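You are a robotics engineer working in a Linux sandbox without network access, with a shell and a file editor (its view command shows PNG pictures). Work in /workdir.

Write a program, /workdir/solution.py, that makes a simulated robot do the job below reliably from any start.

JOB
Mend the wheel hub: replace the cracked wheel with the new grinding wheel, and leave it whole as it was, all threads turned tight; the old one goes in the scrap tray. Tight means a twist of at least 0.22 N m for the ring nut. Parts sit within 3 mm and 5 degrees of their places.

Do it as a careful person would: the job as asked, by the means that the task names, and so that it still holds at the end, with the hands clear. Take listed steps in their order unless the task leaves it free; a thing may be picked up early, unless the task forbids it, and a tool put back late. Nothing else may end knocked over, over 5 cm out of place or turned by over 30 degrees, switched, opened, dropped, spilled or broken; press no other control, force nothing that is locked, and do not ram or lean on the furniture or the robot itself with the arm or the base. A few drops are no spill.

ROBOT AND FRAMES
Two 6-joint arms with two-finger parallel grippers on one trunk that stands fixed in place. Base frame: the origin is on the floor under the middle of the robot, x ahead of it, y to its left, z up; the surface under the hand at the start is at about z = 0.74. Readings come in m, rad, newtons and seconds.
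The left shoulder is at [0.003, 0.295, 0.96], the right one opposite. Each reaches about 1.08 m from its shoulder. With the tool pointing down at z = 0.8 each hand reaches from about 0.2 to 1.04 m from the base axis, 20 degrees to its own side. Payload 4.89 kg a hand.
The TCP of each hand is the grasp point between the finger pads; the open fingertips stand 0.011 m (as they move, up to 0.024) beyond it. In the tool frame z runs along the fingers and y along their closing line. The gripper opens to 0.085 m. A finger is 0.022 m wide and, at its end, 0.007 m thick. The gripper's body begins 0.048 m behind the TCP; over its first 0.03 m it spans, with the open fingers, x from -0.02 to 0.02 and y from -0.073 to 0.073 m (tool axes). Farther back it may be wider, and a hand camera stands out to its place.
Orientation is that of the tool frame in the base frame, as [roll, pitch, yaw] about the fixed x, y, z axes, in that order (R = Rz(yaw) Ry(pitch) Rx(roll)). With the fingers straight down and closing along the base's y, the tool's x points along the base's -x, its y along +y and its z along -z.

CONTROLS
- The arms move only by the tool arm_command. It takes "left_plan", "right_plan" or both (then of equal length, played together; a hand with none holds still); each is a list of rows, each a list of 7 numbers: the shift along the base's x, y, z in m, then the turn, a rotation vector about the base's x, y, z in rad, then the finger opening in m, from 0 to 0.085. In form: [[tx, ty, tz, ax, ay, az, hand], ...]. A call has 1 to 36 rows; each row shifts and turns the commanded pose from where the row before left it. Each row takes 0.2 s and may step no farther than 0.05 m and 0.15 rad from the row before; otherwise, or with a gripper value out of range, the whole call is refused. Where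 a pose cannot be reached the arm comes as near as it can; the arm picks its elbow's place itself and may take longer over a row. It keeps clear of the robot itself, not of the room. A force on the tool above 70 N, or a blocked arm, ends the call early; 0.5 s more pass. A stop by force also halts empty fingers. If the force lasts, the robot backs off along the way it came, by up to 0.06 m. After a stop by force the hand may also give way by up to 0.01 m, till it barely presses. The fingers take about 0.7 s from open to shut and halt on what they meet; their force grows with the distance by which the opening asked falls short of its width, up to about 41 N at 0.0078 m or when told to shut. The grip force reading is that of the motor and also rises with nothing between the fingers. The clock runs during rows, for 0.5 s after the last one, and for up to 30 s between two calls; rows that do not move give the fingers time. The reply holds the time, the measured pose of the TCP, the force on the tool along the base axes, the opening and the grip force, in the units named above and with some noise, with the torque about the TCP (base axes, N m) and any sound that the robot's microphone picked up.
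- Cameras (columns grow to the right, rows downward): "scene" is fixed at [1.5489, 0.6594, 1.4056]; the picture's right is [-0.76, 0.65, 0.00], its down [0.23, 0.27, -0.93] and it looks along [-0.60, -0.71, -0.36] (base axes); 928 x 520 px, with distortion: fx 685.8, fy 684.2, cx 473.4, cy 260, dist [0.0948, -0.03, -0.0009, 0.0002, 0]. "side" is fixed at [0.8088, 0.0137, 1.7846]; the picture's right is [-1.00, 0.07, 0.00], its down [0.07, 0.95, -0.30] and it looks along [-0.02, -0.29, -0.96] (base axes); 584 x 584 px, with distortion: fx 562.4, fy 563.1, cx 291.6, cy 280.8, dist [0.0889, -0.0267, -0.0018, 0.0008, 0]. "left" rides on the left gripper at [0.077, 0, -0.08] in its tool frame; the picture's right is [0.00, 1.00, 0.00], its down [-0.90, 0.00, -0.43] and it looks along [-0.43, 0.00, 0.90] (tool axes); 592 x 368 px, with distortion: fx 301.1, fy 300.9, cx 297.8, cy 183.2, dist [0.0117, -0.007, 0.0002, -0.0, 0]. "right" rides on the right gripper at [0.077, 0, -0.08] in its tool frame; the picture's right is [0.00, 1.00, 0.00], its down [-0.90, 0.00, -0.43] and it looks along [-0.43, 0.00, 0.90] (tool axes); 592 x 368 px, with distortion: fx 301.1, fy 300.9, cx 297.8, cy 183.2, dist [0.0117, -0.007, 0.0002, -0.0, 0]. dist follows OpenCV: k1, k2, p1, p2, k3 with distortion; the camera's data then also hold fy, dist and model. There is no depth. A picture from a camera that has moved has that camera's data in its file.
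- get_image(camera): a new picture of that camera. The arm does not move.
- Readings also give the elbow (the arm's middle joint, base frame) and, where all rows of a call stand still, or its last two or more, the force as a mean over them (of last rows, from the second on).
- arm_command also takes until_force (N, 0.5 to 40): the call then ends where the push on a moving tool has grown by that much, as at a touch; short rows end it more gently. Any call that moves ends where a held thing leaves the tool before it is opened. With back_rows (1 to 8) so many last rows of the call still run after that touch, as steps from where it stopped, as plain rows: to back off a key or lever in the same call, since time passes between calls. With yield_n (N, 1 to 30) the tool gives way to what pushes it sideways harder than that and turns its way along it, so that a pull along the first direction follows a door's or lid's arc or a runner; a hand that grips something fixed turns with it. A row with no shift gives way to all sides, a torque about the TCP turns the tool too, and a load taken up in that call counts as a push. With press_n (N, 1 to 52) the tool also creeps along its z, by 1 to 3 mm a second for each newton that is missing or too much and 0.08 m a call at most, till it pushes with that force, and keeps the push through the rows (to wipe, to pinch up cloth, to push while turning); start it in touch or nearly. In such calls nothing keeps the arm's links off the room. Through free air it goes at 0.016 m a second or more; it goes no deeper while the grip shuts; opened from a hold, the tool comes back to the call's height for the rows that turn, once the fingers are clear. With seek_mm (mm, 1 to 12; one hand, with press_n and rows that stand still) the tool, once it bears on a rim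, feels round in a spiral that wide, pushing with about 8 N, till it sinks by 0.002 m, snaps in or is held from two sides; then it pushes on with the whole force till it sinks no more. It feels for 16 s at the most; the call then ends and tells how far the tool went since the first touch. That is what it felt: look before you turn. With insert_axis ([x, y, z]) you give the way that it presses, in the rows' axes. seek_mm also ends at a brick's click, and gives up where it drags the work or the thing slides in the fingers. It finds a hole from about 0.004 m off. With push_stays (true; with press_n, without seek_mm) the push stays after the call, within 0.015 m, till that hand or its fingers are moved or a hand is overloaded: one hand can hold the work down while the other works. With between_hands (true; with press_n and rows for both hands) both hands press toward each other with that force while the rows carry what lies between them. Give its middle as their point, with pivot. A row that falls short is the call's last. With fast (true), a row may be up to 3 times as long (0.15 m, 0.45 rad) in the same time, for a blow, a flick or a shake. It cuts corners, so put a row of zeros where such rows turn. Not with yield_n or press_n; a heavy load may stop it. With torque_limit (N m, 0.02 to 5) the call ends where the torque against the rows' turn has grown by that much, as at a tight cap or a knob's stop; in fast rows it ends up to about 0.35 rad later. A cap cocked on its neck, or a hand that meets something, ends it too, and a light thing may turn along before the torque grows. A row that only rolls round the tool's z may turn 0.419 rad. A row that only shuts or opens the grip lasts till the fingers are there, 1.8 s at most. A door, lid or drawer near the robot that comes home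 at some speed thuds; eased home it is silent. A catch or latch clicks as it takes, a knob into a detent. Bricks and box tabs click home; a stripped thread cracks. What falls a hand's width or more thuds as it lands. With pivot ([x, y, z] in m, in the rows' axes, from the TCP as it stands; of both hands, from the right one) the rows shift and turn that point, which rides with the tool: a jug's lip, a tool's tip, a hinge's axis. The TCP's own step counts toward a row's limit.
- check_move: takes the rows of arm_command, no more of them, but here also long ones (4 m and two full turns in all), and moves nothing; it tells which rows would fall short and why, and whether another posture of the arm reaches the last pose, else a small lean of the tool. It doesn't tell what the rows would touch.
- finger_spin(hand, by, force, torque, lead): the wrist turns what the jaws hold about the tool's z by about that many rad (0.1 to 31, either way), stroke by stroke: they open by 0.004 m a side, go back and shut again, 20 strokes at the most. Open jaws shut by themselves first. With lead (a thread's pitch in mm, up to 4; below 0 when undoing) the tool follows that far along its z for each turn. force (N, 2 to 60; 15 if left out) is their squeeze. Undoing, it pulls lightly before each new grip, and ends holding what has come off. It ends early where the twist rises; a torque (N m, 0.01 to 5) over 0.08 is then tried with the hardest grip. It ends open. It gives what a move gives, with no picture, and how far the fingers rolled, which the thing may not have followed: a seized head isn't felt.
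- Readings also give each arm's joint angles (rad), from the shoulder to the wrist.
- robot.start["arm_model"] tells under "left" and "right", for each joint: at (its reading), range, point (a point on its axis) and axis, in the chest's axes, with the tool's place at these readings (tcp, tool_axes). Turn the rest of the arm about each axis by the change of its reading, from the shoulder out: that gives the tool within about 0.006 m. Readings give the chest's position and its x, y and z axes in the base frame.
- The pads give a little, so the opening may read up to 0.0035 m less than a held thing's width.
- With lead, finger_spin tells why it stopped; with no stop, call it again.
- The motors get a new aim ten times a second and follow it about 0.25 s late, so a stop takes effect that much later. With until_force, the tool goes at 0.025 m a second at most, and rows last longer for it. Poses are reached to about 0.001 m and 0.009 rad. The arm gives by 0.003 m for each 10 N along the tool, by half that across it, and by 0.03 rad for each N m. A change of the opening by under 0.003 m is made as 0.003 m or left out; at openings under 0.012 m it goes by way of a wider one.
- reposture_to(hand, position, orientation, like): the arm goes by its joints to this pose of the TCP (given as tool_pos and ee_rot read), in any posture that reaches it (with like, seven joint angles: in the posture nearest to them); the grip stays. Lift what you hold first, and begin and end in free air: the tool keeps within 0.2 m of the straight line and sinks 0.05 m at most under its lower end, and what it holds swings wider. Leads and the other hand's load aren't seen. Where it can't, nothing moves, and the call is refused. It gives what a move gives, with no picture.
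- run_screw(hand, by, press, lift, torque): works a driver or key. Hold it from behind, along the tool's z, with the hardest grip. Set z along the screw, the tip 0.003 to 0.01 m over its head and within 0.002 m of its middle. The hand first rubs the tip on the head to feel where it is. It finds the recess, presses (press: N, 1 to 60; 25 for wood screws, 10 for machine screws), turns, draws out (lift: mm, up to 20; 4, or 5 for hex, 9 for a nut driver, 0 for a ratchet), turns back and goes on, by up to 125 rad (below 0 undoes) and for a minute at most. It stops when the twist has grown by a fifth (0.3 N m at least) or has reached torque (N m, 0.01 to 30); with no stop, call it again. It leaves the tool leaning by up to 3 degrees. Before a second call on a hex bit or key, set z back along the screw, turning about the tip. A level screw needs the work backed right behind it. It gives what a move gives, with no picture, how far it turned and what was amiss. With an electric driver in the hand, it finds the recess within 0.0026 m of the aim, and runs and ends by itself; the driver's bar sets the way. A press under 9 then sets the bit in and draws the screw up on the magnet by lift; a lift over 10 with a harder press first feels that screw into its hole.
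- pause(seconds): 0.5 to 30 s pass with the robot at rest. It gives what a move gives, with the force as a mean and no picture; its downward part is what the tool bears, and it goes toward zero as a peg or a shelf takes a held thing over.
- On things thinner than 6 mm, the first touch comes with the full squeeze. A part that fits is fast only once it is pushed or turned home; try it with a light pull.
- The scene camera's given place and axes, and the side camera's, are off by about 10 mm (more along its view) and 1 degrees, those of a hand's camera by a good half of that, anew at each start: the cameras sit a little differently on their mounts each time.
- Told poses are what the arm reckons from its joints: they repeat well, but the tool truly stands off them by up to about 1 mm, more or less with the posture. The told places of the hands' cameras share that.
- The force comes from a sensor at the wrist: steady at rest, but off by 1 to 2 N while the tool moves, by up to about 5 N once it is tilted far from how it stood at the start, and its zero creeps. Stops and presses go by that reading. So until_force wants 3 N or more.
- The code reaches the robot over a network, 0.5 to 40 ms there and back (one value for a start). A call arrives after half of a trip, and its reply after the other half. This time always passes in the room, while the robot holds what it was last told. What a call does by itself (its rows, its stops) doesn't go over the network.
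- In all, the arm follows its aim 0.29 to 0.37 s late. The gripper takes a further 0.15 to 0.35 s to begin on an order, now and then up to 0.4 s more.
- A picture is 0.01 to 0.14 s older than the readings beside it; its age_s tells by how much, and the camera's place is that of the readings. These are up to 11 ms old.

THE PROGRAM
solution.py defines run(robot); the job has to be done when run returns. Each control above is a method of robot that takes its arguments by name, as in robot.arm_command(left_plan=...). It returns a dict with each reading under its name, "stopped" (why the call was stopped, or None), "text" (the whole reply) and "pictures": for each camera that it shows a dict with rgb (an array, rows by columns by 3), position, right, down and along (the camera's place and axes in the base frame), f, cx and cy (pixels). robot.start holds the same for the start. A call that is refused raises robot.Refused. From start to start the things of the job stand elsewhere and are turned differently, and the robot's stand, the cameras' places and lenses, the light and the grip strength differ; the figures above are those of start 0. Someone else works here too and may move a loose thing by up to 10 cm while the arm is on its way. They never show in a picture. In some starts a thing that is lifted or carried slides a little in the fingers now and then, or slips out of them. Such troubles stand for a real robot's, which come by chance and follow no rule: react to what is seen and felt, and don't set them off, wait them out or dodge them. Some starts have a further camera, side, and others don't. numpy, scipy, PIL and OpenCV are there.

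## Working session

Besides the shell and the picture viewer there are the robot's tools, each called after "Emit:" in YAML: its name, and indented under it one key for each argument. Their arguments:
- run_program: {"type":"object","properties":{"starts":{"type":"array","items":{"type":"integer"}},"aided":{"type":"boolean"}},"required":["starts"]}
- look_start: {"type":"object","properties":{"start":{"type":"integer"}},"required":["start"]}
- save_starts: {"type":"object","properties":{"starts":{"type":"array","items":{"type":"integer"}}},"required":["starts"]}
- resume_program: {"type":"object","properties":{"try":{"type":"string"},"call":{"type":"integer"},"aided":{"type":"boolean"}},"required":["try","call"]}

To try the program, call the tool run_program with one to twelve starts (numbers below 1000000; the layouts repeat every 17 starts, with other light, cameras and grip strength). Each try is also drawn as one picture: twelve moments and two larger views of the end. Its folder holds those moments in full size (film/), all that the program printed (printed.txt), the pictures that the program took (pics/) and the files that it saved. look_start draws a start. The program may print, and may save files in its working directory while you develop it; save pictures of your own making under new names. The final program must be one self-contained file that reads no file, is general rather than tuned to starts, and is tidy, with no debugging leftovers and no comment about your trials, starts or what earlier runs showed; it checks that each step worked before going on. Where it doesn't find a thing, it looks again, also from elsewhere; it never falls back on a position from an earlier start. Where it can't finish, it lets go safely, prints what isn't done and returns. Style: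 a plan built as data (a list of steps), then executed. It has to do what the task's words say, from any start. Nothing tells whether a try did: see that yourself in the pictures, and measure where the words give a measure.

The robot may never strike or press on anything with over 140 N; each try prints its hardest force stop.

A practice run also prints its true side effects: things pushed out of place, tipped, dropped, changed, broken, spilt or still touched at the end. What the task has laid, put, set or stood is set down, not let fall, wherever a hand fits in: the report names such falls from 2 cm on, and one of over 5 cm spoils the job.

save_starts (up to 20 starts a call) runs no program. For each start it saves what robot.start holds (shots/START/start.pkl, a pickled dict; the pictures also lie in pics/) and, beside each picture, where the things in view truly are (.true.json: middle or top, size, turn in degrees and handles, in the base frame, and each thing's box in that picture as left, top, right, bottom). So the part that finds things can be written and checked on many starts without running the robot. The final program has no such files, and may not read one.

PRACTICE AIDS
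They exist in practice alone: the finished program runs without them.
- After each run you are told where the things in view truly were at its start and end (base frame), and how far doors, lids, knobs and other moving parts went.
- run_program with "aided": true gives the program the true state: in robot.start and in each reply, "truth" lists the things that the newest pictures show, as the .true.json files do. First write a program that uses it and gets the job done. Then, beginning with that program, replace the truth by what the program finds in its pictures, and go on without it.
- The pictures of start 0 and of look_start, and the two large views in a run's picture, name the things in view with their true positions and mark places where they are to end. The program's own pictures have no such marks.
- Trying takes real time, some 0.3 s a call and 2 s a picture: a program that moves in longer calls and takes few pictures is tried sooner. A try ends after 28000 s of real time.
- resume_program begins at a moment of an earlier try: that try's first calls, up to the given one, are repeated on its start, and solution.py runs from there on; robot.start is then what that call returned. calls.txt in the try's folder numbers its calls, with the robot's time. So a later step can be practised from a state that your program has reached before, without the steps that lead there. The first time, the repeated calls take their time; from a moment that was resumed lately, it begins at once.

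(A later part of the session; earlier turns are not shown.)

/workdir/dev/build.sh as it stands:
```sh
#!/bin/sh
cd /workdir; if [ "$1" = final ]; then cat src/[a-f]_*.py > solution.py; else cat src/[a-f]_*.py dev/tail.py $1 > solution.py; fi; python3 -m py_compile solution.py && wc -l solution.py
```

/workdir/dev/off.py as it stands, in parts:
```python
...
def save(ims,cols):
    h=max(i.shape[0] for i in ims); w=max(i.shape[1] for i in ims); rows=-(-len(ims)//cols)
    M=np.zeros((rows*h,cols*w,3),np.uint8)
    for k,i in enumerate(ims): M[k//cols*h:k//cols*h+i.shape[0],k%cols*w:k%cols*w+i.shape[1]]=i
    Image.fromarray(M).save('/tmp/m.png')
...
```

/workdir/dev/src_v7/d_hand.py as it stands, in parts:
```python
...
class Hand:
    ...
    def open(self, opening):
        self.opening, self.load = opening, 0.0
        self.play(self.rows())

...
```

Emit:
run_program:
  starts: [3010,43,45,48,49]
  aided: true

```text
start 3010: the program ran to its end; ended at 383 s after 275 calls; force stops 0; side effects: none; picture: runs/054_start3010/film.png
truly, at the start (base frame, m): grinding wheel middle [1.09, -0.23, 0.807], turned -180.0 degrees; outer flange middle [0.85, -0.24, 0.834], turned -180.0 degrees; thrust washer middle [0.85, -0.24, 0.847], turned -180.0 degrees; ring nut middle [0.85, -0.24, 0.857], turned -180.0 degrees; nose cap middle [0.85, -0.24, 0.873], turned -180.0 degrees; cracked wheel middle [0.85, -0.24, 0.817], turned -180.0 degrees; hub tray top [0.6, -0.24, 0.744], turned -180.0 degrees
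truly, at the end (base frame, m): grinding wheel middle [1.09, -0.23, 0.807], turned -180.0 degrees; outer flange middle [0.341, -0.172, 0.75], turned -177.0 degrees; thrust washer middle [0.43, -0.34, 0.743], turned 179.0 degrees; ring nut middle [0.418, -0.231, 0.747], turned -96.0 degrees; nose cap middle [0.428, -0.144, 0.748], turned 179.0 degrees; cracked wheel middle [0.85, -0.24, 0.817], turned -180.0 degrees; hub tray top [0.6, -0.24, 0.744], turned -180.0 degrees; scrap tray middle [0.6, -0.24, 0.752], turned -180.0 degrees
The cap slipped out of the fingers; looking for it.
The nut slipped out of the fingers; looking for it.
The washer slipped out of the fingers; looking for it.
The flange slipped out of the fingers; looking for it.
The new wheel is on, the hub is whole and tight, and the old wheel is in the tray.

start 43: the program ran to its end; ended at 409 s after 292 calls; force stops 0; side effects: none; picture: runs/054_start43/film.png
truly, at the start (base frame, m): grinding wheel middle [1.04, -0.23, 0.807], turned -180.0 degrees; outer flange middle [0.8, -0.24, 0.834], turned -180.0 degrees; thrust washer middle [0.8, -0.24, 0.847], turned -180.0 degrees; ring nut middle [0.8, -0.24, 0.857], turned -180.0 degrees; nose cap middle [0.8, -0.24, 0.873], turned -180.0 degrees; cracked wheel middle [0.8, -0.24, 0.817], turned -180.0 degrees; hub tray top [0.55, -0.24, 0.744], turned -180.0 degrees; scrap tray middle [0.55, -0.24, 0.752], turned -180.0 degrees
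truly, at the end (base frame, m): grinding wheel middle [1.04, -0.23, 0.807], turned -180.0 degrees; outer flange middle [0.306, -0.192, 0.75], turned 179.0 degrees; thrust washer middle [0.387, -0.343, 0.743], turned 173.0 degrees; ring nut middle [0.382, -0.243, 0.747], turned -99.0 degrees; nose cap middle [0.381, -0.144, 0.748], turned 180.0 degrees; cracked wheel middle [0.8, -0.24, 0.817], turned -180.0 degrees; hub tray top [0.55, -0.24, 0.744], turned -180.0 degrees; scrap tray middle [0.55, -0.24, 0.752], turned -180.0 degrees
The cap slipped out of the fingers; looking for it.
The nut slipped out of the fingers; looking for it.
The washer slipped out of the fingers; looking for it.
The flange slipped out of the fingers; looking for it.
The new wheel is on, the hub is whole and tight, and the old wheel is in the tray.

start 45: the program ran to its end; ended at 391 s after 270 calls; force stops 0; side effects: none; picture: runs/054_start45/film.png
truly, at the start (base frame, m): grinding wheel middle [1.09, -0.28, 0.807], turned -180.0 degrees; outer flange middle [0.85, -0.29, 0.834], turned -180.0 degrees; thrust washer middle [0.85, -0.29, 0.847], turned -180.0 degrees; ring nut middle [0.85, -0.29, 0.857], turned -180.0 degrees; nose cap middle [0.85, -0.29, 0.873], turned -180.0 degrees; cracked wheel middle [0.85, -0.29, 0.817], turned -180.0 degrees; hub tray top [0.6, -0.29, 0.744], turned -180.0 degrees
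truly, at the end (base frame, m): grinding wheel middle [1.09, -0.28, 0.807], turned -180.0 degrees; outer flange middle [0.351, -0.233, 0.75], turned 180.0 degrees; thrust washer middle [0.432, -0.369, 0.743], turned 179.0 degrees; ring nut middle [0.432, -0.282, 0.747], turned -95.0 degrees; nose cap middle [0.431, -0.194, 0.748], turned 178.0 degrees; cracked wheel middle [0.85, -0.29, 0.817], turned -180.0 degrees; hub tray top [0.6, -0.29, 0.744], turned -180.0 degrees; scrap tray middle [0.6, -0.29, 0.752], turned -180.0 degrees
The cap slipped out of the fingers; looking for it.
The nut slipped out of the fingers; looking for it.
The washer slipped out of the fingers; looking for it.
The flange slipped out of the fingers; looking for it.
The new wheel is on, the hub is whole and tight, and the old wheel is in the tray.

start 48: the program ran to its end; ended at 472 s after 291 calls; force stops 0; side effects: none; picture: runs/054_start48/film.png
truly, at the start (base frame, m): grinding wheel middle [0.933, 0.467, 0.807], turned -135.0 degrees; outer flange middle [0.771, 0.29, 0.834], turned -135.0 degrees; thrust washer middle [0.771, 0.29, 0.847], turned -135.0 degrees; ring nut middle [0.771, 0.29, 0.857], turned -135.0 degrees; nose cap middle [0.771, 0.29, 0.873], turned -135.0 degrees; cracked wheel middle [0.771, 0.29, 0.817], turned -135.0 degrees; hub tray top [0.594, 0.113, 0.744], turned -135.0 degrees; scrap tray middle [0.594, 0.113, 0.752], turned -135.0 degrees
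truly, at the end (base frame, m): grinding wheel middle [0.933, 0.467, 0.807], turned -135.0 degrees; outer flange middle [0.377, -0.024, 0.75], turned -134.0 degrees; thrust washer middle [0.528, -0.077, 0.743], turned -137.0 degrees; ring nut middle [0.465, -0.011, 0.747], turned -66.0 degrees; nose cap middle [0.408, 0.06, 0.748], turned -140.0 degrees; cracked wheel middle [0.771, 0.29, 0.817], turned -135.0 degrees; hub tray top [0.594, 0.113, 0.744], turned -135.0 degrees; scrap tray middle [0.594, 0.113, 0.752], turned -135.0 degrees
The cap slipped out of the fingers; looking for it.
The nut slipped out of the fingers; looking for it.
The washer slipped out of the fingers; looking for it.
The flange slipped out of the fingers; looking for it.
The new wheel is on, the hub is whole and tight, and the old wheel is in the tray.

start 49: the program ran to its end; ended at 395 s after 275 calls; force stops 0; side effects: none; picture: runs/054_start49/film.png
truly, at the start (base frame, m): grinding wheel middle [0.969, 0.431, 0.807], turned -135.0 degrees; outer flange middle [0.806, 0.255, 0.834], turned -135.0 degrees; thrust washer middle [0.806, 0.255, 0.847], turned -135.0 degrees; ring nut middle [0.806, 0.255, 0.857], turned -135.0 degrees; nose cap middle [0.806, 0.255, 0.873], turned -135.0 degrees; cracked wheel middle [0.806, 0.255, 0.817], turned -135.0 degrees; hub tray top [0.629, 0.078, 0.744], turned -135.0 degrees; scrap tray middle [0.629, 0.078, 0.752], turned -135.0 degrees
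truly, at the end (base frame, m): grinding wheel middle [0.969, 0.431, 0.807], turned -135.0 degrees; outer flange middle [0.411, -0.059, 0.75], turned -134.0 degrees; thrust washer middle [0.572, -0.107, 0.743], turned -136.0 degrees; ring nut middle [0.503, -0.043, 0.747], turned -66.0 degrees; nose cap middle [0.44, 0.025, 0.748], turned -134.0 degrees; cracked wheel middle [0.806, 0.254, 0.817], turned -135.0 degrees; hub tray top [0.629, 0.078, 0.744], turned -135.0 degrees; scrap tray middle [0.629, 0.078, 0.752], turned -135.0 degrees
The cap slipped out of the fingers; looking for it.
The nut slipped out of the fingers; looking for it.
The washer slipped out of the fingers; looking for it.
The flange slipped out of the fingers; looking for it.
The new wheel is on, the hub is whole and tight, and the old wheel is in the tray.
```

```bash
cd /workdir; for d in runs/054_*; do echo $d; grep INJECT-POSE $d/log.txt | cut -c14-110; done; rm -rf dev/src_v8; cp -r src dev/src_v8; dev/build.sh final; grep -c -i -E "truth|pickle|_log|inject" solution.py; md5sum solution.py
```

```text
runs/054_start3010
 cap 10 (array([-0.0005, -0.0001,  0.8761]), np.float64(0.0))
 nut 13 (array([-0.0002, -0.0001,  0.8705]), np.float64(180.0))
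 washer 16 (array([ 0.0003, -0.001 ,  0.8477]), np.float64(180.0))
 flange 19 (array([-0.0003, -0.    ,  0.8347]), np.float64(0.0))
runs/054_start43
 cap 9 (array([-0.0004, -0.0002,  0.8763]), np.float64(0.0))
 nut 12 (array([-0.    ,  0.0001,  0.8704]), np.float64(180.0))
 washer 15 (array([-0.0007,  0.0001,  0.8489]), np.float64(180.0))
 flange 18 (array([ 0.    , -0.0001,  0.8356]), np.float64(0.0))
runs/054_start45
 cap 9 (array([-0.0001, -0.0001,  0.8761]), np.float64(0.0))
 nut 12 (array([-0.0001,  0.0001,  0.8704]), np.float64(180.0))
 washer 15 (array([-0.0005,  0.0001,  0.8485]), np.float64(180.0))
 flange 18 (array([-0.    ,  0.0001,  0.8351]), np.float64(0.0))
runs/054_start48
 cap 9 (array([ 0.0001, -0.0002,  0.8761]), np.float64(0.0))
 nut 12 (array([ 0.    , -0.    ,  0.8696]), np.float64(0.0))
 washer 15 (array([-0.0002, -0.0005,  0.8471]), np.float64(180.0))
 flange 18 (array([ 0.0004, -0.0003,  0.8355]), np.float64(0.0))
runs/054_start49
 cap 9 (array([ 0.0003, -0.0007,  0.876 ]), np.float64(0.0))
 nut 12 (array([ 0.0002, -0.    ,  0.8697]), np.float64(0.0))
 washer 15 (array([ 0.0001, -0.0008,  0.8474]), np.float64(0.0))
 flange 18 (array([0.0003, 0.    , 0.8351]), np.float64(0.0))
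1922 solution.py
0
a3b00578a2c3ee34531e027831390915  solution.py
```

Emit:
run_program:
  starts: [5001,5002,5003,5004,5005,5006,5007,5008,5009,5010,5011,5012]

```text
start 5001: the program ran to its end; ended at 628 s after 428 calls; force stops 0; side effects: none; picture: runs/055_start5001/film.png
truly, at the start (base frame, m): grinding wheel middle [0.969, 0.431, 0.807], turned -135.0 degrees; outer flange middle [0.806, 0.255, 0.834], turned -135.0 degrees; thrust washer middle [0.806, 0.255, 0.847], turned -135.0 degrees; ring nut middle [0.806, 0.255, 0.857], turned -135.0 degrees; nose cap middle [0.806, 0.255, 0.873], turned -135.0 degrees; cracked wheel middle [0.806, 0.255, 0.817], turned -135.0 degrees; hub tray top [0.629, 0.078, 0.744], turned -135.0 degrees; scrap tray middle [0.629, 0.078, 0.752], turned -135.0 degrees; leaflet middle [0.938, 0.017, 0.873], turned -138.0 degrees
truly, at the end (base frame, m): grinding wheel middle [0.806, 0.255, 0.817], turned -146.0 degrees; outer flange middle [0.806, 0.254, 0.834], turned -136.0 degrees; thrust washer middle [0.806, 0.254, 0.847], turned -136.0 degrees; ring nut middle [0.806, 0.255, 0.857], turned -178.0 degrees; nose cap middle [0.806, 0.255, 0.873], turned -135.0 degrees; cracked wheel middle [0.639, 0.08, 0.751], turned -116.0 degrees; hub tray top [0.629, 0.078, 0.744], turned -135.0 degrees; scrap tray middle [0.629, 0.078, 0.752], turned -135.0 degrees; leaflet middle [0.938, 0.017, 0.873], turned -138.0 degrees
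The nut holds a twist of 0.71 N m.
The new wheel is on, the hub is whole and tight, and the old wheel is in the tray.

start 5002: the program ran to its end; ended at 730 s after 456 calls; force stops 0; side effects: none; picture: runs/055_start5002/film.png
truly, at the start (base frame, m): grinding wheel middle [1.04, -0.23, 0.807], turned -180.0 degrees; outer flange middle [0.8, -0.24, 0.834], turned -180.0 degrees; thrust washer middle [0.8, -0.24, 0.847], turned -180.0 degrees; ring nut middle [0.8, -0.24, 0.857], turned 180.0 degrees; nose cap middle [0.8, -0.24, 0.873], turned -180.0 degrees; cracked wheel middle [0.8, -0.24, 0.817], turned 180.0 degrees; hub tray top [0.55, -0.24, 0.744], turned -180.0 degrees; leaflet middle [0.84, -0.503, 0.873], turned -173.0 degrees
truly, at the end (base frame, m): grinding wheel middle [0.8, -0.24, 0.817], turned 170.0 degrees; outer flange middle [0.8, -0.24, 0.834], turned 175.0 degrees; thrust washer middle [0.8, -0.24, 0.847], turned -180.0 degrees; ring nut middle [0.8, -0.24, 0.857], turned 110.0 degrees; nose cap middle [0.8, -0.24, 0.873], turned 169.0 degrees; cracked wheel middle [0.56, -0.244, 0.751], turned -172.0 degrees; hub tray top [0.55, -0.24, 0.744], turned 180.0 degrees; scrap tray middle [0.55, -0.24, 0.752], turned 180.0 degrees; leaflet middle [0.84, -0.503, 0.873], turned -173.0 degrees
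The flange slipped out of the fingers; looking for it.
The nut holds a twist of 0.39 N m.
The new wheel is on, the hub is whole and tight, and the old wheel is in the tray.

start 5003: the program ran to its end; ended at 668 s after 430 calls; force stops 0; side effects: none; picture: runs/055_start5003/film.png
truly, at the start (base frame, m): grinding wheel middle [1.04, -0.23, 0.807], turned -180.0 degrees; outer flange middle [0.8, -0.24, 0.834], turned -180.0 degrees; thrust washer middle [0.8, -0.24, 0.847], turned -180.0 degrees; ring nut middle [0.8, -0.24, 0.857], turned -180.0 degrees; nose cap middle [0.8, -0.24, 0.873], turned -180.0 degrees; cracked wheel middle [0.8, -0.24, 0.817], turned -180.0 degrees; hub tray top [0.55, -0.24, 0.744], turned -180.0 degrees; leaflet middle [0.758, -0.491, 0.873], turned 175.0 degrees; scrap tray middle [0.55, -0.24, 0.752], turned -180.0 degrees
truly, at the end (base frame, m): grinding wheel middle [0.801, -0.24, 0.817], turned 171.0 degrees; outer flange middle [0.8, -0.239, 0.834], turned 180.0 degrees; thrust washer middle [0.8, -0.239, 0.847], turned 179.0 degrees; ring nut middle [0.8, -0.24, 0.857], turned 105.0 degrees; nose cap middle [0.8, -0.24, 0.873], turned -180.0 degrees; cracked wheel middle [0.562, -0.248, 0.751], turned -178.0 degrees; hub tray top [0.55, -0.24, 0.744], turned -180.0 degrees; scrap tray middle [0.55, -0.24, 0.752], turned -180.0 degrees; leaflet middle [0.758, -0.491, 0.873], turned 175.0 degrees
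The nut holds a twist of 0.41 N m.
The new wheel is on, the hub is whole and tight, and the old wheel is in the tray.

start 5004: the program ran to its end; ended at 766 s after 490 calls; force stops 0; side effects: none; picture: runs/055_start5004/film.png
truly, at the start (base frame, m): grinding wheel middle [1.04, -0.33, 0.807], turned -180.0 degrees; outer flange middle [0.8, -0.34, 0.834], turned -180.0 degrees; thrust washer middle [0.8, -0.34, 0.847], turned -180.0 degrees; ring nut middle [0.8, -0.34, 0.857], turned -180.0 degrees; nose cap middle [0.8, -0.34, 0.873], turned -180.0 degrees; cracked wheel middle [0.8, -0.34, 0.817], turned -180.0 degrees; hub tray top [0.55, -0.34, 0.744], turned -180.0 degrees; scrap tray middle [0.55, -0.34, 0.752], turned -180.0 degrees; leaflet middle [0.863, -0.591, 0.873], turned -173.0 degrees
truly, at the end (base frame, m): grinding wheel middle [0.8, -0.34, 0.817], turned 171.0 degrees; outer flange middle [0.8, -0.34, 0.834], turned 179.0 degrees; thrust washer middle [0.799, -0.34, 0.847], turned 180.0 degrees; ring nut middle [0.8, -0.34, 0.857], turned 143.0 degrees; nose cap middle [0.8, -0.34, 0.873], turned 179.0 degrees; cracked wheel middle [0.562, -0.337, 0.751], turned -128.0 degrees; hub tray top [0.55, -0.34, 0.744], turned -180.0 degrees; scrap tray middle [0.55, -0.34, 0.752], turned -180.0 degrees; leaflet middle [0.863, -0.591, 0.873], turned -173.0 degrees
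The nut holds a twist of 0.39 N m.
The new wheel is on, the hub is whole and tight, and the old wheel is in the tray.

start 5005: the program ran to its end; ended at 639 s after 433 calls; force stops 0; side effects: none; picture: runs/055_start5005/film.png
truly, at the start (base frame, m): grinding wheel middle [1.09, -0.28, 0.807], turned -180.0 degrees; outer flange middle [0.85, -0.29, 0.834], turned -180.0 degrees; thrust washer middle [0.85, -0.29, 0.847], turned -180.0 degrees; ring nut middle [0.85, -0.29, 0.857], turned -180.0 degrees; nose cap middle [0.85, -0.29, 0.873], turned -180.0 degrees; cracked wheel middle [0.85, -0.29, 0.817], turned -180.0 degrees; hub tray top [0.6, -0.29, 0.744], turned -180.0 degrees; scrap tray middle [0.6, -0.29, 0.752], turned -180.0 degrees
truly, at the end (base frame, m): grinding wheel middle [0.851, -0.29, 0.817], turned 165.0 degrees; outer flange middle [0.85, -0.29, 0.834], turned 179.0 degrees; thrust washer middle [0.851, -0.29, 0.847], turned -180.0 degrees; ring nut middle [0.85, -0.29, 0.857], turned 114.0 degrees; nose cap middle [0.85, -0.29, 0.873], turned 180.0 degrees; cracked wheel middle [0.609, -0.297, 0.751], turned 180.0 degrees; hub tray top [0.6, -0.29, 0.744], turned -180.0 degrees; scrap tray middle [0.6, -0.29, 0.752], turned -180.0 degrees; leaflet middle [0.825, -0.533, 0.873], turned -176.0 degrees
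The nut holds a twist of 0.41 N m.
The new wheel is on, the hub is whole and tight, and the old wheel is in the tray.

start 5006: the program ran to its end; ended at 789 s after 513 calls; force stops 0; side effects: none; picture: runs/055_start5006/film.png
truly, at the start (base frame, m): grinding wheel middle [1.09, -0.28, 0.807], turned -180.0 degrees; outer flange middle [0.85, -0.29, 0.834], turned -180.0 degrees; thrust washer middle [0.85, -0.29, 0.847], turned -180.0 degrees; ring nut middle [0.85, -0.29, 0.857], turned -180.0 degrees; nose cap middle [0.85, -0.29, 0.873], turned -180.0 degrees; cracked wheel middle [0.85, -0.29, 0.817], turned -180.0 degrees; hub tray top [0.6, -0.29, 0.744], turned -180.0 degrees; leaflet middle [0.749, -0.518, 0.873], turned -178.0 degrees; scrap tray middle [0.6, -0.29, 0.752], turned -180.0 degrees
truly, at the end (base frame, m): grinding wheel middle [0.85, -0.29, 0.817], turned 167.0 degrees; outer flange middle [0.85, -0.29, 0.834], turned 179.0 degrees; thrust washer middle [0.851, -0.29, 0.847], turned 173.0 degrees; ring nut middle [0.85, -0.29, 0.857], turned 113.0 degrees; nose cap middle [0.85, -0.29, 0.873], turned 180.0 degrees; cracked wheel middle [0.6, -0.3, 0.751], turned -175.0 degrees; hub tray top [0.599, -0.289, 0.744], turned -180.0 degrees; scrap tray middle [0.599, -0.289, 0.752], turned -180.0 degrees; leaflet middle [0.749, -0.518, 0.873], turned -178.0 degrees
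The old wheel isn't where it should be; looking for it.
The flange slipped out of the fingers; looking for it.
The nut holds a twist of 0.40 N m.
The new wheel is on, the hub is whole and tight, and the old wheel is in the tray.

start 5007: the program ran to its end; ended at 645 s after 433 calls; force stops 0; side effects: none; picture: runs/055_start5007/film.png
truly, at the start (base frame, m): grinding wheel middle [1.04, -0.23, 0.807], turned -180.0 degrees; outer flange middle [0.8, -0.24, 0.834], turned -180.0 degrees; thrust washer middle [0.8, -0.24, 0.847], turned -180.0 degrees; ring nut middle [0.8, -0.24, 0.857], turned -180.0 degrees; nose cap middle [0.8, -0.24, 0.873], turned -180.0 degrees; cracked wheel middle [0.8, -0.24, 0.817], turned -180.0 degrees; hub tray top [0.55, -0.24, 0.744], turned -180.0 degrees; scrap tray middle [0.55, -0.24, 0.752], turned -180.0 degrees; leaflet middle [0.848, -0.487, 0.873], turned -180.0 degrees
truly, at the end (base frame, m): grinding wheel middle [0.8, -0.24, 0.817], turned 172.0 degrees; outer flange middle [0.801, -0.24, 0.834], turned 180.0 degrees; thrust washer middle [0.8, -0.24, 0.847], turned -180.0 degrees; ring nut middle [0.8, -0.24, 0.857], turned 110.0 degrees; nose cap middle [0.8, -0.24, 0.873], turned -180.0 degrees; cracked wheel middle [0.558, -0.237, 0.751], turned -133.0 degrees; hub tray top [0.55, -0.24, 0.744], turned -180.0 degrees; scrap tray middle [0.55, -0.24, 0.752], turned -180.0 degrees; leaflet middle [0.848, -0.487, 0.873], turned -180.0 degrees
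The nut holds a twist of 0.40 N m.
The new wheel is on, the hub is whole and tight, and the old wheel is in the tray.

start 5008: the program ran to its end; ended at 675 s after 433 calls; force stops 0; side effects: none; picture: runs/055_start5008/film.png
truly, at the start (base frame, m): grinding wheel middle [1.09, -0.18, 0.807], turned -180.0 degrees; outer flange middle [0.85, -0.19, 0.834], turned -180.0 degrees; thrust washer middle [0.85, -0.19, 0.847], turned -180.0 degrees; ring nut middle [0.85, -0.19, 0.857], turned -180.0 degrees; nose cap middle [0.85, -0.19, 0.873], turned -180.0 degrees; cracked wheel middle [0.85, -0.19, 0.817], turned -180.0 degrees; hub tray top [0.6, -0.19, 0.744], turned -180.0 degrees; scrap tray middle [0.6, -0.19, 0.752], turned -180.0 degrees
truly, at the end (base frame, m): grinding wheel middle [0.85, -0.19, 0.817], turned 162.0 degrees; outer flange middle [0.85, -0.189, 0.834], turned 179.0 degrees; thrust washer middle [0.85, -0.19, 0.847], turned 180.0 degrees; ring nut middle [0.85, -0.19, 0.857], turned 103.0 degrees; nose cap middle [0.85, -0.19, 0.873], turned 180.0 degrees; cracked wheel middle [0.609, -0.195, 0.751], turned -174.0 degrees; hub tray top [0.6, -0.19, 0.744], turned -180.0 degrees; scrap tray middle [0.6, -0.19, 0.752], turned -180.0 degrees; leaflet middle [0.829, -0.448, 0.873], turned 178.0 degrees
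The nut holds a twist of 0.41 N m.
The new wheel is on, the hub is whole and tight, and the old wheel is in the tray.

start 5009: the program ran to its end; ended at 658 s after 430 calls; force stops 0; side effects: none; picture: runs/055_start5009/film.png
truly, at the start (base frame, m): grinding wheel middle [1.09, -0.28, 0.807], turned -180.0 degrees; outer flange middle [0.85, -0.29, 0.834], turned -180.0 degrees; thrust washer middle [0.85, -0.29, 0.847], turned -180.0 degrees; ring nut middle [0.85, -0.29, 0.857], turned 180.0 degrees; nose cap middle [0.85, -0.29, 0.873], turned -180.0 degrees; cracked wheel middle [0.85, -0.29, 0.817], turned 180.0 degrees; hub tray top [0.6, -0.29, 0.744], turned -180.0 degrees; scrap tray middle [0.6, -0.29, 0.752], turned -180.0 degrees; leaflet middle [0.885, -0.55, 0.873], turned -179.0 degrees
truly, at the end (base frame, m): grinding wheel middle [0.849, -0.29, 0.817], turned 165.0 degrees; outer flange middle [0.85, -0.29, 0.834], turned 176.0 degrees; thrust washer middle [0.85, -0.29, 0.847], turned 180.0 degrees; ring nut middle [0.85, -0.29, 0.857], turned 111.0 degrees; nose cap middle [0.85, -0.29, 0.873], turned 165.0 degrees; cracked wheel middle [0.612, -0.288, 0.751], turned -130.0 degrees; hub tray top [0.6, -0.29, 0.744], turned -180.0 degrees; scrap tray middle [0.6, -0.29, 0.752], turned -180.0 degrees; leaflet middle [0.885, -0.55, 0.873], turned -179.0 degrees
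The nut holds a twist of 0.39 N m.
The new wheel is on, the hub is whole and tight, and the old wheel is in the tray.

start 5010: the program ran to its end; ended at 639 s after 424 calls; force stops 0; side effects: none; picture: runs/055_start5010/film.png
truly, at the start (base frame, m): grinding wheel middle [1.04, -0.28, 0.807], turned -180.0 degrees; outer flange middle [0.8, -0.29, 0.834], turned -180.0 degrees; thrust washer middle [0.8, -0.29, 0.847], turned -180.0 degrees; ring nut middle [0.8, -0.29, 0.857], turned -180.0 degrees; nose cap middle [0.8, -0.29, 0.873], turned -180.0 degrees; cracked wheel middle [0.8, -0.29, 0.817], turned -180.0 degrees; hub tray top [0.55, -0.29, 0.744], turned -180.0 degrees; scrap tray middle [0.55, -0.29, 0.752], turned -180.0 degrees; leaflet middle [0.848, -0.547, 0.873], turned -174.0 degrees
truly, at the end (base frame, m): grinding wheel middle [0.8, -0.29, 0.817], turned 173.0 degrees; outer flange middle [0.8, -0.29, 0.834], turned 179.0 degrees; thrust washer middle [0.8, -0.289, 0.847], turned -180.0 degrees; ring nut middle [0.8, -0.29, 0.857], turned 114.0 degrees; nose cap middle [0.8, -0.29, 0.873], turned -180.0 degrees; cracked wheel middle [0.562, -0.288, 0.751], turned -129.0 degrees; hub tray top [0.55, -0.29, 0.744], turned -180.0 degrees; scrap tray middle [0.55, -0.29, 0.752], turned -180.0 degrees; leaflet middle [0.848, -0.547, 0.873], turned -174.0 degrees
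The nut holds a twist of 0.39 N m.
The new wheel is on, the hub is whole and tight, and the old wheel is in the tray.

start 5011: the program ran to its end; ended at 838 s after 525 calls; force stops 0; side effects: none; picture: runs/055_start5011/film.png
truly, at the start (base frame, m): grinding wheel middle [1.09, -0.28, 0.807], turned -180.0 degrees; outer flange middle [0.85, -0.29, 0.834], turned -180.0 degrees; thrust washer middle [0.85, -0.29, 0.847], turned -180.0 degrees; ring nut middle [0.85, -0.29, 0.857], turned 180.0 degrees; nose cap middle [0.85, -0.29, 0.873], turned -180.0 degrees; cracked wheel middle [0.85, -0.29, 0.817], turned 180.0 degrees; hub tray top [0.6, -0.29, 0.744], turned -180.0 degrees; leaflet middle [0.945, -0.488, 0.873], turned 178.0 degrees; scrap tray middle [0.6, -0.29, 0.752], turned -180.0 degrees
truly, at the end (base frame, m): grinding wheel middle [0.85, -0.29, 0.817], turned 167.0 degrees; outer flange middle [0.85, -0.29, 0.834], turned 179.0 degrees; thrust washer middle [0.849, -0.29, 0.847], turned 16.0 degrees; ring nut middle [0.85, -0.29, 0.857], turned 112.0 degrees; nose cap middle [0.85, -0.29, 0.873], turned -180.0 degrees; cracked wheel middle [0.611, -0.294, 0.751], turned -161.0 degrees; hub tray top [0.6, -0.29, 0.744], turned 180.0 degrees; scrap tray middle [0.6, -0.29, 0.752], turned 180.0 degrees; leaflet middle [0.945, -0.488, 0.873], turned 178.0 degrees
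The washer slipped out of the fingers; looking for it.
The flange slipped out of the fingers; looking for it.
The washer slipped out of the fingers; looking for it.
The nut holds a twist of 0.39 N m.
The new wheel is on, the hub is whole and tight, and the old wheel is in the tray.

start 5012: the program ran to its end; ended at 752 s after 497 calls; force stops 0; side effects: none; picture: runs/055_start5012/film.png
truly, at the start (base frame, m): grinding wheel middle [0.933, 0.467, 0.807], turned -135.0 degrees; outer flange middle [0.771, 0.29, 0.834], turned -135.0 degrees; thrust washer middle [0.771, 0.29, 0.847], turned -135.0 degrees; ring nut middle [0.771, 0.29, 0.857], turned -135.0 degrees; nose cap middle [0.771, 0.29, 0.873], turned -135.0 degrees; cracked wheel middle [0.771, 0.29, 0.817], turned -135.0 degrees; hub tray top [0.594, 0.113, 0.744], turned -135.0 degrees; scrap tray middle [0.594, 0.113, 0.752], turned -135.0 degrees; leaflet middle [0.864, 0.011, 0.873], turned -133.0 degrees
truly, at the end (base frame, m): grinding wheel middle [0.771, 0.29, 0.817], turned -141.0 degrees; outer flange middle [0.771, 0.29, 0.834], turned -136.0 degrees; thrust washer middle [0.77, 0.29, 0.847], turned -136.0 degrees; ring nut middle [0.771, 0.29, 0.857], turned -175.0 degrees; nose cap middle [0.771, 0.29, 0.873], turned -136.0 degrees; cracked wheel middle [0.605, 0.115, 0.751], turned -118.0 degrees; hub tray top [0.594, 0.113, 0.744], turned -135.0 degrees; scrap tray middle [0.594, 0.113, 0.752], turned -135.0 degrees; leaflet middle [0.864, 0.011, 0.873], turned -133.0 degrees
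The washer slipped out of the fingers; looking for it.
The nut holds a twist of 0.39 N m.
The new wheel is on, the hub is whole and tight, and the old wheel is in the tray.
```

```bash
cd /workdir; grep -E "tighten_nut|snug|regrip_nut<snug" runs/051_start1001/log.txt | tail -12 | cut -c1-170; rm -f /tmp/m.png; python3 - <<'EOF'
import glob
from PIL import Image, ImageDraw
sel=[]
for s,a,b in ((5006,7,17),(5011,7,32)):
    ps=sorted(glob.glob(f'runs/055_start{s}/pics/*_right.png')); print(len(ps)); sel+=ps[a:b]
W,H=370,230
M=Image.new('RGB',(W*5,H*((len(sel)+4)//5)))
for i,p in enumerate(sel):
    im=Image.open(p).convert('RGB').resize((W,H)); ImageDraw.Draw(im).text((4,4),p[14:],fill=(255,255,0))
    M.paste(im,(W*(i%5),H*(i//5)))
M.save('/tmp/m.png')
EOF
```

```text
554.0 snug<tighten_nut<g                 p=[0.8065 0.2549 0.8752] F=[3.8, -1.7, -0.5] Tz=0.3 w=0.0416   
555.4 snug<tighten_nut<g                 p=[0.8064 0.2548 0.8752] F=[4.1, -2.3, 0.2] Tz=0.33 w=0.0416   
556.8 snug<tighten_nut<g                 p=[0.8061 0.2548 0.8753] F=[2.7, -2.6, -0.2] Tz=0.25 w=0.0412   
558.3 snug<tighten_nut<g                 p=[0.8063 0.255  0.8753] F=[3.7, -2.7, -0.1] Tz=0.11 w=0.0412   
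559.7 snug<tighten_nut<g                 p=[0.8059 0.2547 0.8754] F=[3.0, -2.3, -0.3] Tz=0.23 w=0.0408   
561.1 snug<tighten_nut<g                 p=[0.806  0.2548 0.8753] F=[-0.1, -3.1, 0.0] Tz=0.37 w=0.0408   
562.6 snug<tighten_nut<g                 p=[0.8061 0.2548 0.8753] F=[-0.1, -4.0, 0.0] Tz=0.38 w=0.0408   
564.0 snug<tighten_nut<g                 p=[0.8061 0.2548 0.8753] F=[-0.4, -3.7, -0.4] Tz=0.38 w=0.0404   
565.5 snug<tighten_nut<g                 p=[0.8061 0.2549 0.8753] F=[-0.2, -3.9, 0.1] Tz=0.35 w=0.0404   
566.9 snug<tighten_nut<g                 p=[0.8064 0.255  0.8753] F=[1.0, -4.3, -0.5] Tz=0.6 w=0.0404   
568.5 tighten_nut<g<run                  p=[0.8053 0.2553 0.8747] F=[0.6, 0.1, -0.1] Tz=-0.01 w=0.056   
572.0 open<push_home<tighten_nut         p=[0.8063 0.2545 0.9115] F=[0.5, -0.5, -0.2] Tz=-0.01 w=0.0312   
30
32
```

View /tmp/m.png

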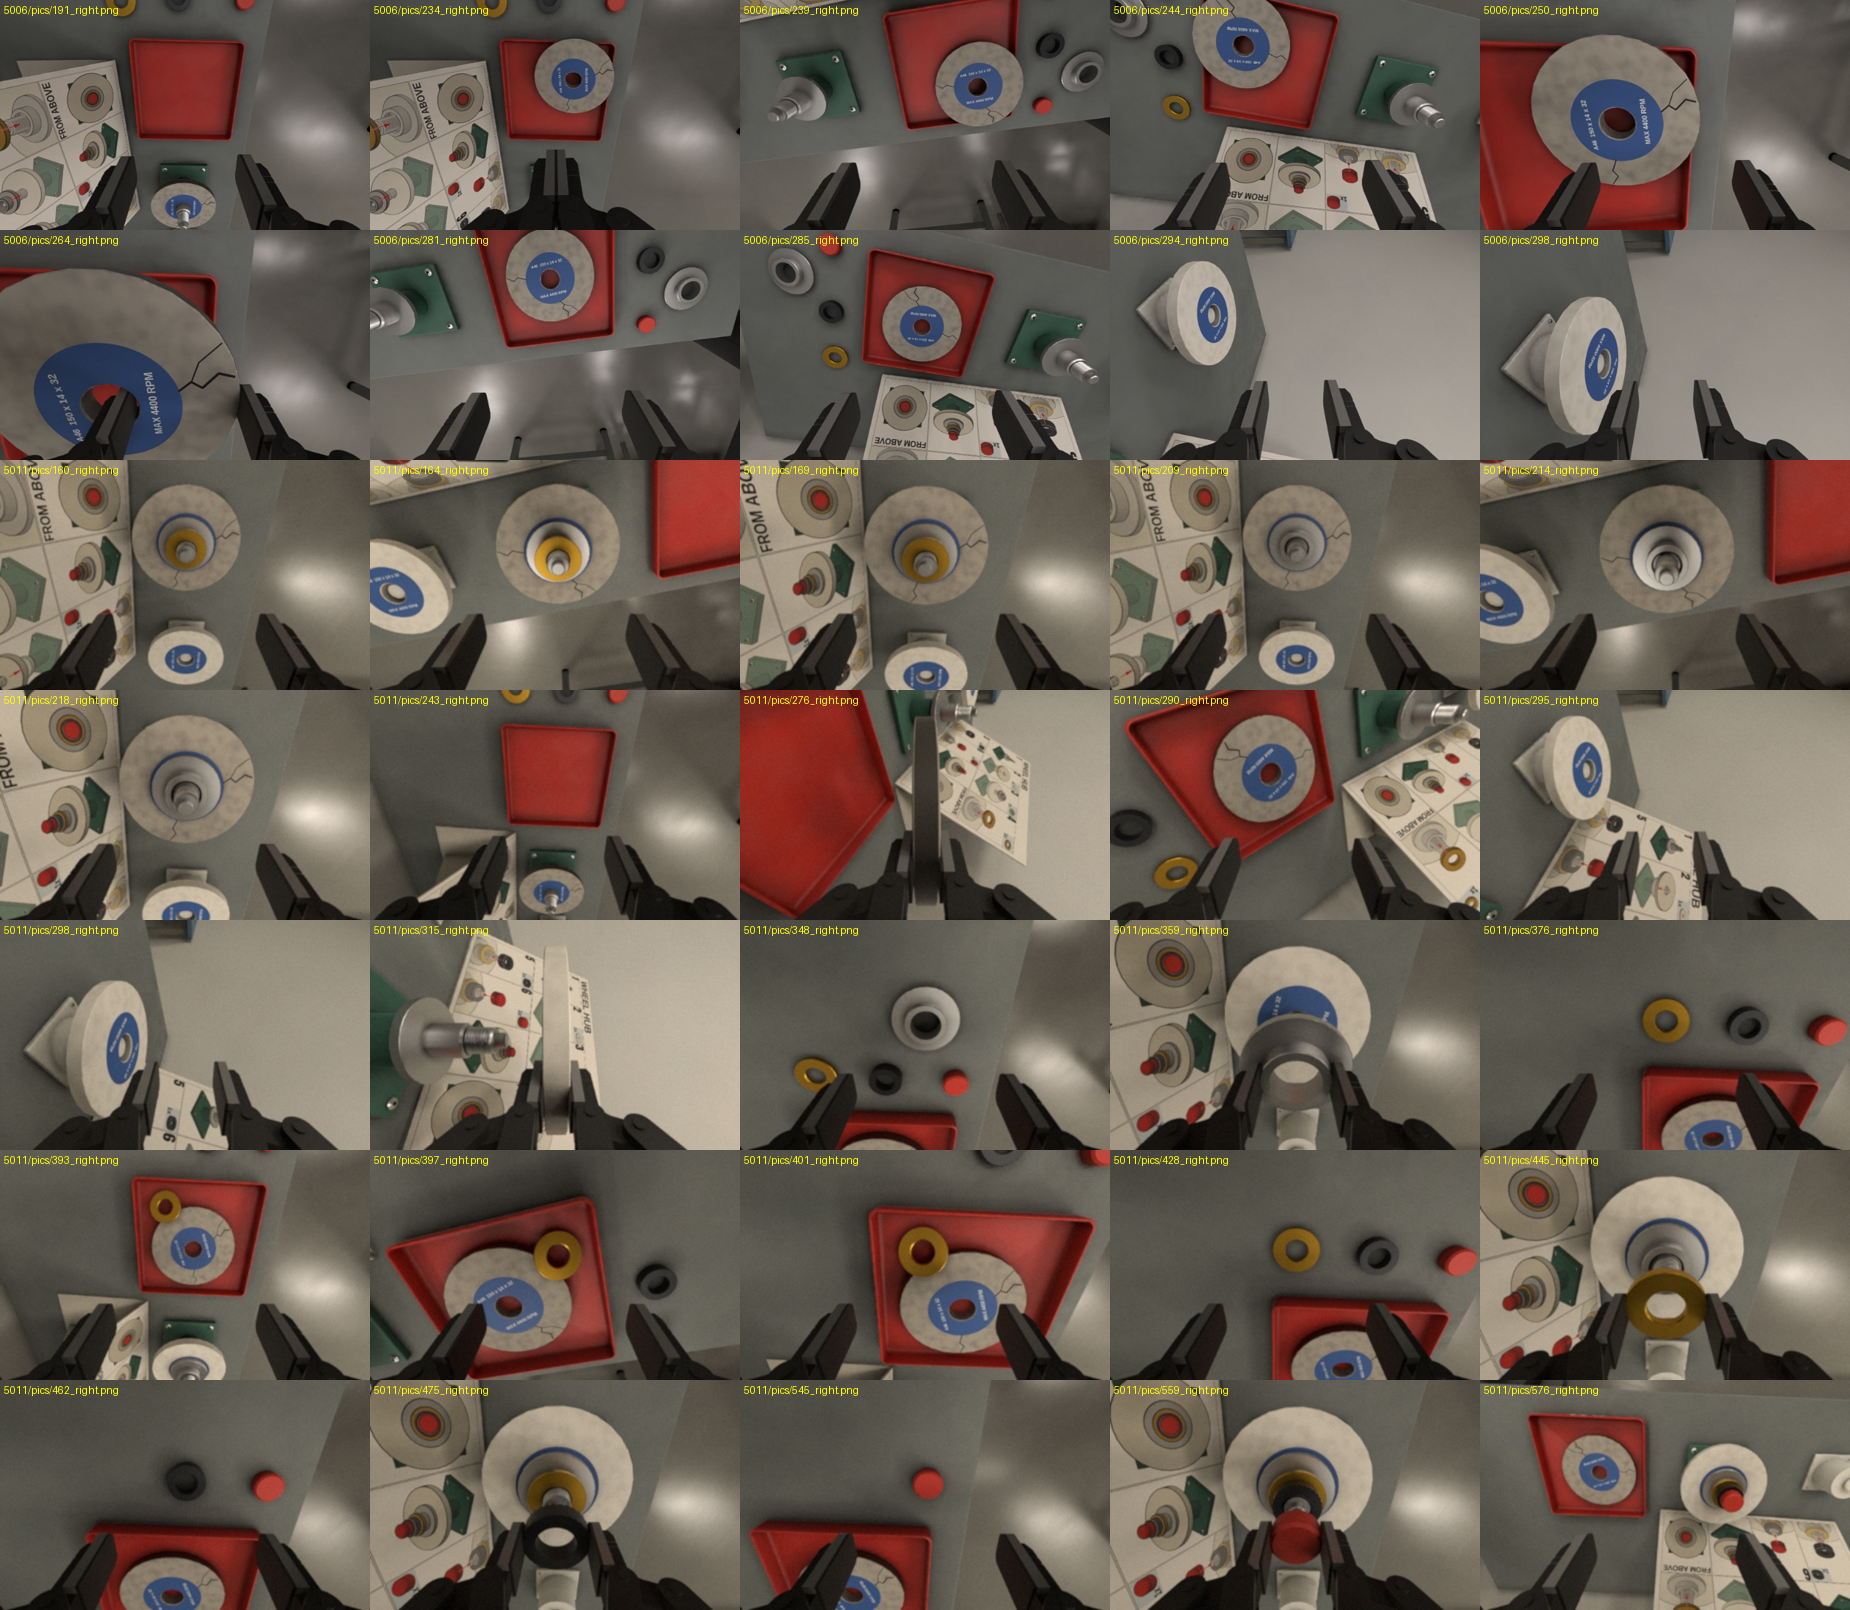

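Emit:
run_program:
  starts: [5013,5014,5015,5016,5017]

```text
start 5013: the program ran to its end; ended at 662 s after 430 calls; force stops 0; side effects: none; picture: runs/056_start5013/film.png
truly, at the start (base frame, m): grinding wheel middle [0.969, 0.431, 0.807], turned -135.0 degrees; outer flange middle [0.806, 0.255, 0.834], turned -135.0 degrees; thrust washer middle [0.806, 0.255, 0.847], turned -135.0 degrees; ring nut middle [0.806, 0.255, 0.857], turned -135.0 degrees; nose cap middle [0.806, 0.255, 0.873], turned -135.0 degrees; cracked wheel middle [0.806, 0.255, 0.817], turned -135.0 degrees; hub tray top [0.629, 0.078, 0.744], turned -135.0 degrees; scrap tray middle [0.629, 0.078, 0.752], turned -135.0 degrees
truly, at the end (base frame, m): grinding wheel middle [0.806, 0.255, 0.817], turned -144.0 degrees; outer flange middle [0.806, 0.254, 0.834], turned -135.0 degrees; thrust washer middle [0.806, 0.255, 0.847], turned -135.0 degrees; ring nut middle [0.806, 0.255, 0.857], turned -172.0 degrees; nose cap middle [0.806, 0.255, 0.873], turned -135.0 degrees; cracked wheel middle [0.639, 0.082, 0.751], turned -118.0 degrees; hub tray top [0.629, 0.078, 0.744], turned -135.0 degrees; scrap tray middle [0.629, 0.078, 0.752], turned -135.0 degrees; leaflet middle [1.02, 0.099, 0.873], turned -132.0 degrees
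The nut holds a twist of 0.41 N m.
The new wheel is on, the hub is whole and tight, and the old wheel is in the tray.

start 5014: the program ran to its end; ended at 725 s after 466 calls; force stops 0; side effects: none; picture: runs/056_start5014/film.png
truly, at the start (base frame, m): grinding wheel middle [1.04, -0.28, 0.807], turned -180.0 degrees; outer flange middle [0.8, -0.29, 0.834], turned -180.0 degrees; thrust washer middle [0.8, -0.29, 0.847], turned -180.0 degrees; ring nut middle [0.8, -0.29, 0.857], turned -180.0 degrees; nose cap middle [0.8, -0.29, 0.873], turned -180.0 degrees; cracked wheel middle [0.8, -0.29, 0.817], turned -180.0 degrees; hub tray top [0.55, -0.29, 0.744], turned -180.0 degrees; leaflet middle [0.882, -0.529, 0.873], turned 175.0 degrees; scrap tray middle [0.55, -0.29, 0.752], turned -180.0 degrees
truly, at the end (base frame, m): grinding wheel middle [0.8, -0.29, 0.817], turned 176.0 degrees; outer flange middle [0.8, -0.29, 0.834], turned 176.0 degrees; thrust washer middle [0.8, -0.29, 0.847], turned 179.0 degrees; ring nut middle [0.8, -0.29, 0.857], turned 109.0 degrees; nose cap middle [0.8, -0.29, 0.873], turned -163.0 degrees; cracked wheel middle [0.555, -0.295, 0.751], turned 180.0 degrees; hub tray top [0.55, -0.29, 0.744], turned -180.0 degrees; scrap tray middle [0.55, -0.29, 0.752], turned -180.0 degrees; leaflet middle [0.882, -0.529, 0.873], turned 175.0 degrees
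The nut holds a twist of 0.40 N m.
The new wheel is on, the hub is whole and tight, and the old wheel is in the tray.

start 5015: the program ran to its end; ended at 649 s after 437 calls; force stops 0; side effects: none; picture: runs/056_start5015/film.png
truly, at the start (base frame, m): grinding wheel middle [1.09, -0.28, 0.807], turned -180.0 degrees; outer flange middle [0.85, -0.29, 0.834], turned -180.0 degrees; thrust washer middle [0.85, -0.29, 0.847], turned -180.0 degrees; ring nut middle [0.85, -0.29, 0.857], turned -180.0 degrees; nose cap middle [0.85, -0.29, 0.873], turned -180.0 degrees; cracked wheel middle [0.85, -0.29, 0.817], turned -180.0 degrees; hub tray top [0.6, -0.29, 0.744], turned -180.0 degrees; scrap tray middle [0.6, -0.29, 0.752], turned -180.0 degrees
truly, at the end (base frame, m): grinding wheel middle [0.85, -0.289, 0.817], turned 165.0 degrees; outer flange middle [0.85, -0.289, 0.834], turned 172.0 degrees; thrust washer middle [0.85, -0.289, 0.847], turned -180.0 degrees; ring nut middle [0.85, -0.29, 0.857], turned 109.0 degrees; nose cap middle [0.85, -0.29, 0.873], turned 167.0 degrees; cracked wheel middle [0.613, -0.294, 0.751], turned -160.0 degrees; hub tray top [0.6, -0.29, 0.744], turned -180.0 degrees; scrap tray middle [0.6, -0.29, 0.752], turned -180.0 degrees; leaflet middle [0.784, -0.525, 0.873], turned -177.0 degrees
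The nut holds a twist of 0.39 N m.
The new wheel is on, the hub is whole and tight, and the old wheel is in the tray.

start 5016: the program ran to its end; ended at 667 s after 437 calls; force stops 0; side effects: none; picture: runs/056_start5016/film.png
truly, at the start (base frame, m): grinding wheel middle [1.09, -0.23, 0.807], turned -180.0 degrees; outer flange middle [0.85, -0.24, 0.834], turned -180.0 degrees; thrust washer middle [0.85, -0.24, 0.847], turned -180.0 degrees; ring nut middle [0.85, -0.24, 0.857], turned -180.0 degrees; nose cap middle [0.85, -0.24, 0.873], turned -180.0 degrees; cracked wheel middle [0.85, -0.24, 0.817], turned -180.0 degrees; hub tray top [0.6, -0.24, 0.744], turned -180.0 degrees; scrap tray middle [0.6, -0.24, 0.752], turned -180.0 degrees
truly, at the end (base frame, m): grinding wheel middle [0.851, -0.239, 0.817], turned 164.0 degrees; outer flange middle [0.85, -0.239, 0.834], turned 179.0 degrees; thrust washer middle [0.85, -0.239, 0.847], turned 180.0 degrees; ring nut middle [0.85, -0.24, 0.857], turned 109.0 degrees; nose cap middle [0.85, -0.24, 0.873], turned 180.0 degrees; cracked wheel middle [0.608, -0.238, 0.751], turned -132.0 degrees; hub tray top [0.6, -0.24, 0.744], turned -180.0 degrees; scrap tray middle [0.6, -0.24, 0.752], turned -180.0 degrees; leaflet middle [0.95, -0.489, 0.873], turned -172.0 degrees
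The nut holds a twist of 0.39 N m.
The new wheel is on, the hub is whole and tight, and the old wheel is in the tray.

start 5017: the program ran to its end; ended at 708 s after 469 calls; force stops 0; side effects: none; picture: runs/056_start5017/film.png
truly, at the start (base frame, m): grinding wheel middle [1.04, -0.23, 0.807], turned -180.0 degrees; outer flange middle [0.8, -0.24, 0.834], turned -180.0 degrees; thrust washer middle [0.8, -0.24, 0.847], turned -180.0 degrees; ring nut middle [0.8, -0.24, 0.857], turned 180.0 degrees; nose cap middle [0.8, -0.24, 0.873], turned -180.0 degrees; cracked wheel middle [0.8, -0.24, 0.817], turned 180.0 degrees; hub tray top [0.55, -0.24, 0.744], turned -180.0 degrees; leaflet middle [0.869, -0.487, 0.873], turned -179.0 degrees; scrap tray middle [0.55, -0.24, 0.752], turned -180.0 degrees
truly, at the end (base frame, m): grinding wheel middle [0.8, -0.24, 0.817], turned 174.0 degrees; outer flange middle [0.8, -0.24, 0.834], turned 180.0 degrees; thrust washer middle [0.801, -0.24, 0.847], turned 180.0 degrees; ring nut middle [0.8, -0.24, 0.857], turned -88.0 degrees; nose cap middle [0.8, -0.24, 0.873], turned -179.0 degrees; cracked wheel middle [0.56, -0.246, 0.751], turned -179.0 degrees; hub tray top [0.55, -0.24, 0.744], turned -180.0 degrees; scrap tray middle [0.55, -0.24, 0.752], turned -180.0 degrees; leaflet middle [0.869, -0.487, 0.873], turned -179.0 degrees
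The nut slipped out of the fingers; looking for it.
The nut holds a twist of 0.39 N m.
The new wheel is on, the hub is whole and tight, and the old wheel is in the tray.
```

```bash
cd /workdir; md5sum solution.py; python3 - <<'EOF'
import ast,re
s=open('solution.py').read(); t=ast.parse(s)
defs=[n.name for n in ast.walk(t) if isinstance(n,(ast.FunctionDef,ast.ClassDef))]
defs+=[x.id for n in t.body if isinstance(n,ast.Assign) for g in n.targets for x in ast.walk(g) if isinstance(x,ast.Name)]
print('unused:',[d for d in defs if len(re.findall(r'\b'+d+r'\b',s))<2])
print([l for l in s.split('\n') if l.startswith(('import','from'))])
print('file access:',re.findall(r'(?<![.\w])(?:open|exec|eval)\(.{0,30}',s))
EOF
```

```text
a3b00578a2c3ee34531e027831390915  solution.py
unused: ['run']
['from contextlib import suppress', 'from dataclasses import dataclass', 'from itertools import product', 'import cv2', 'import numpy as np', 'from scipy.ndimage import map_coordinates', 'from scipy.optimize import least_squares', 'from scipy.signal import find_peaks', 'from scipy.spatial.transform import Rotation']
file access: ['open(self, opening):']
```

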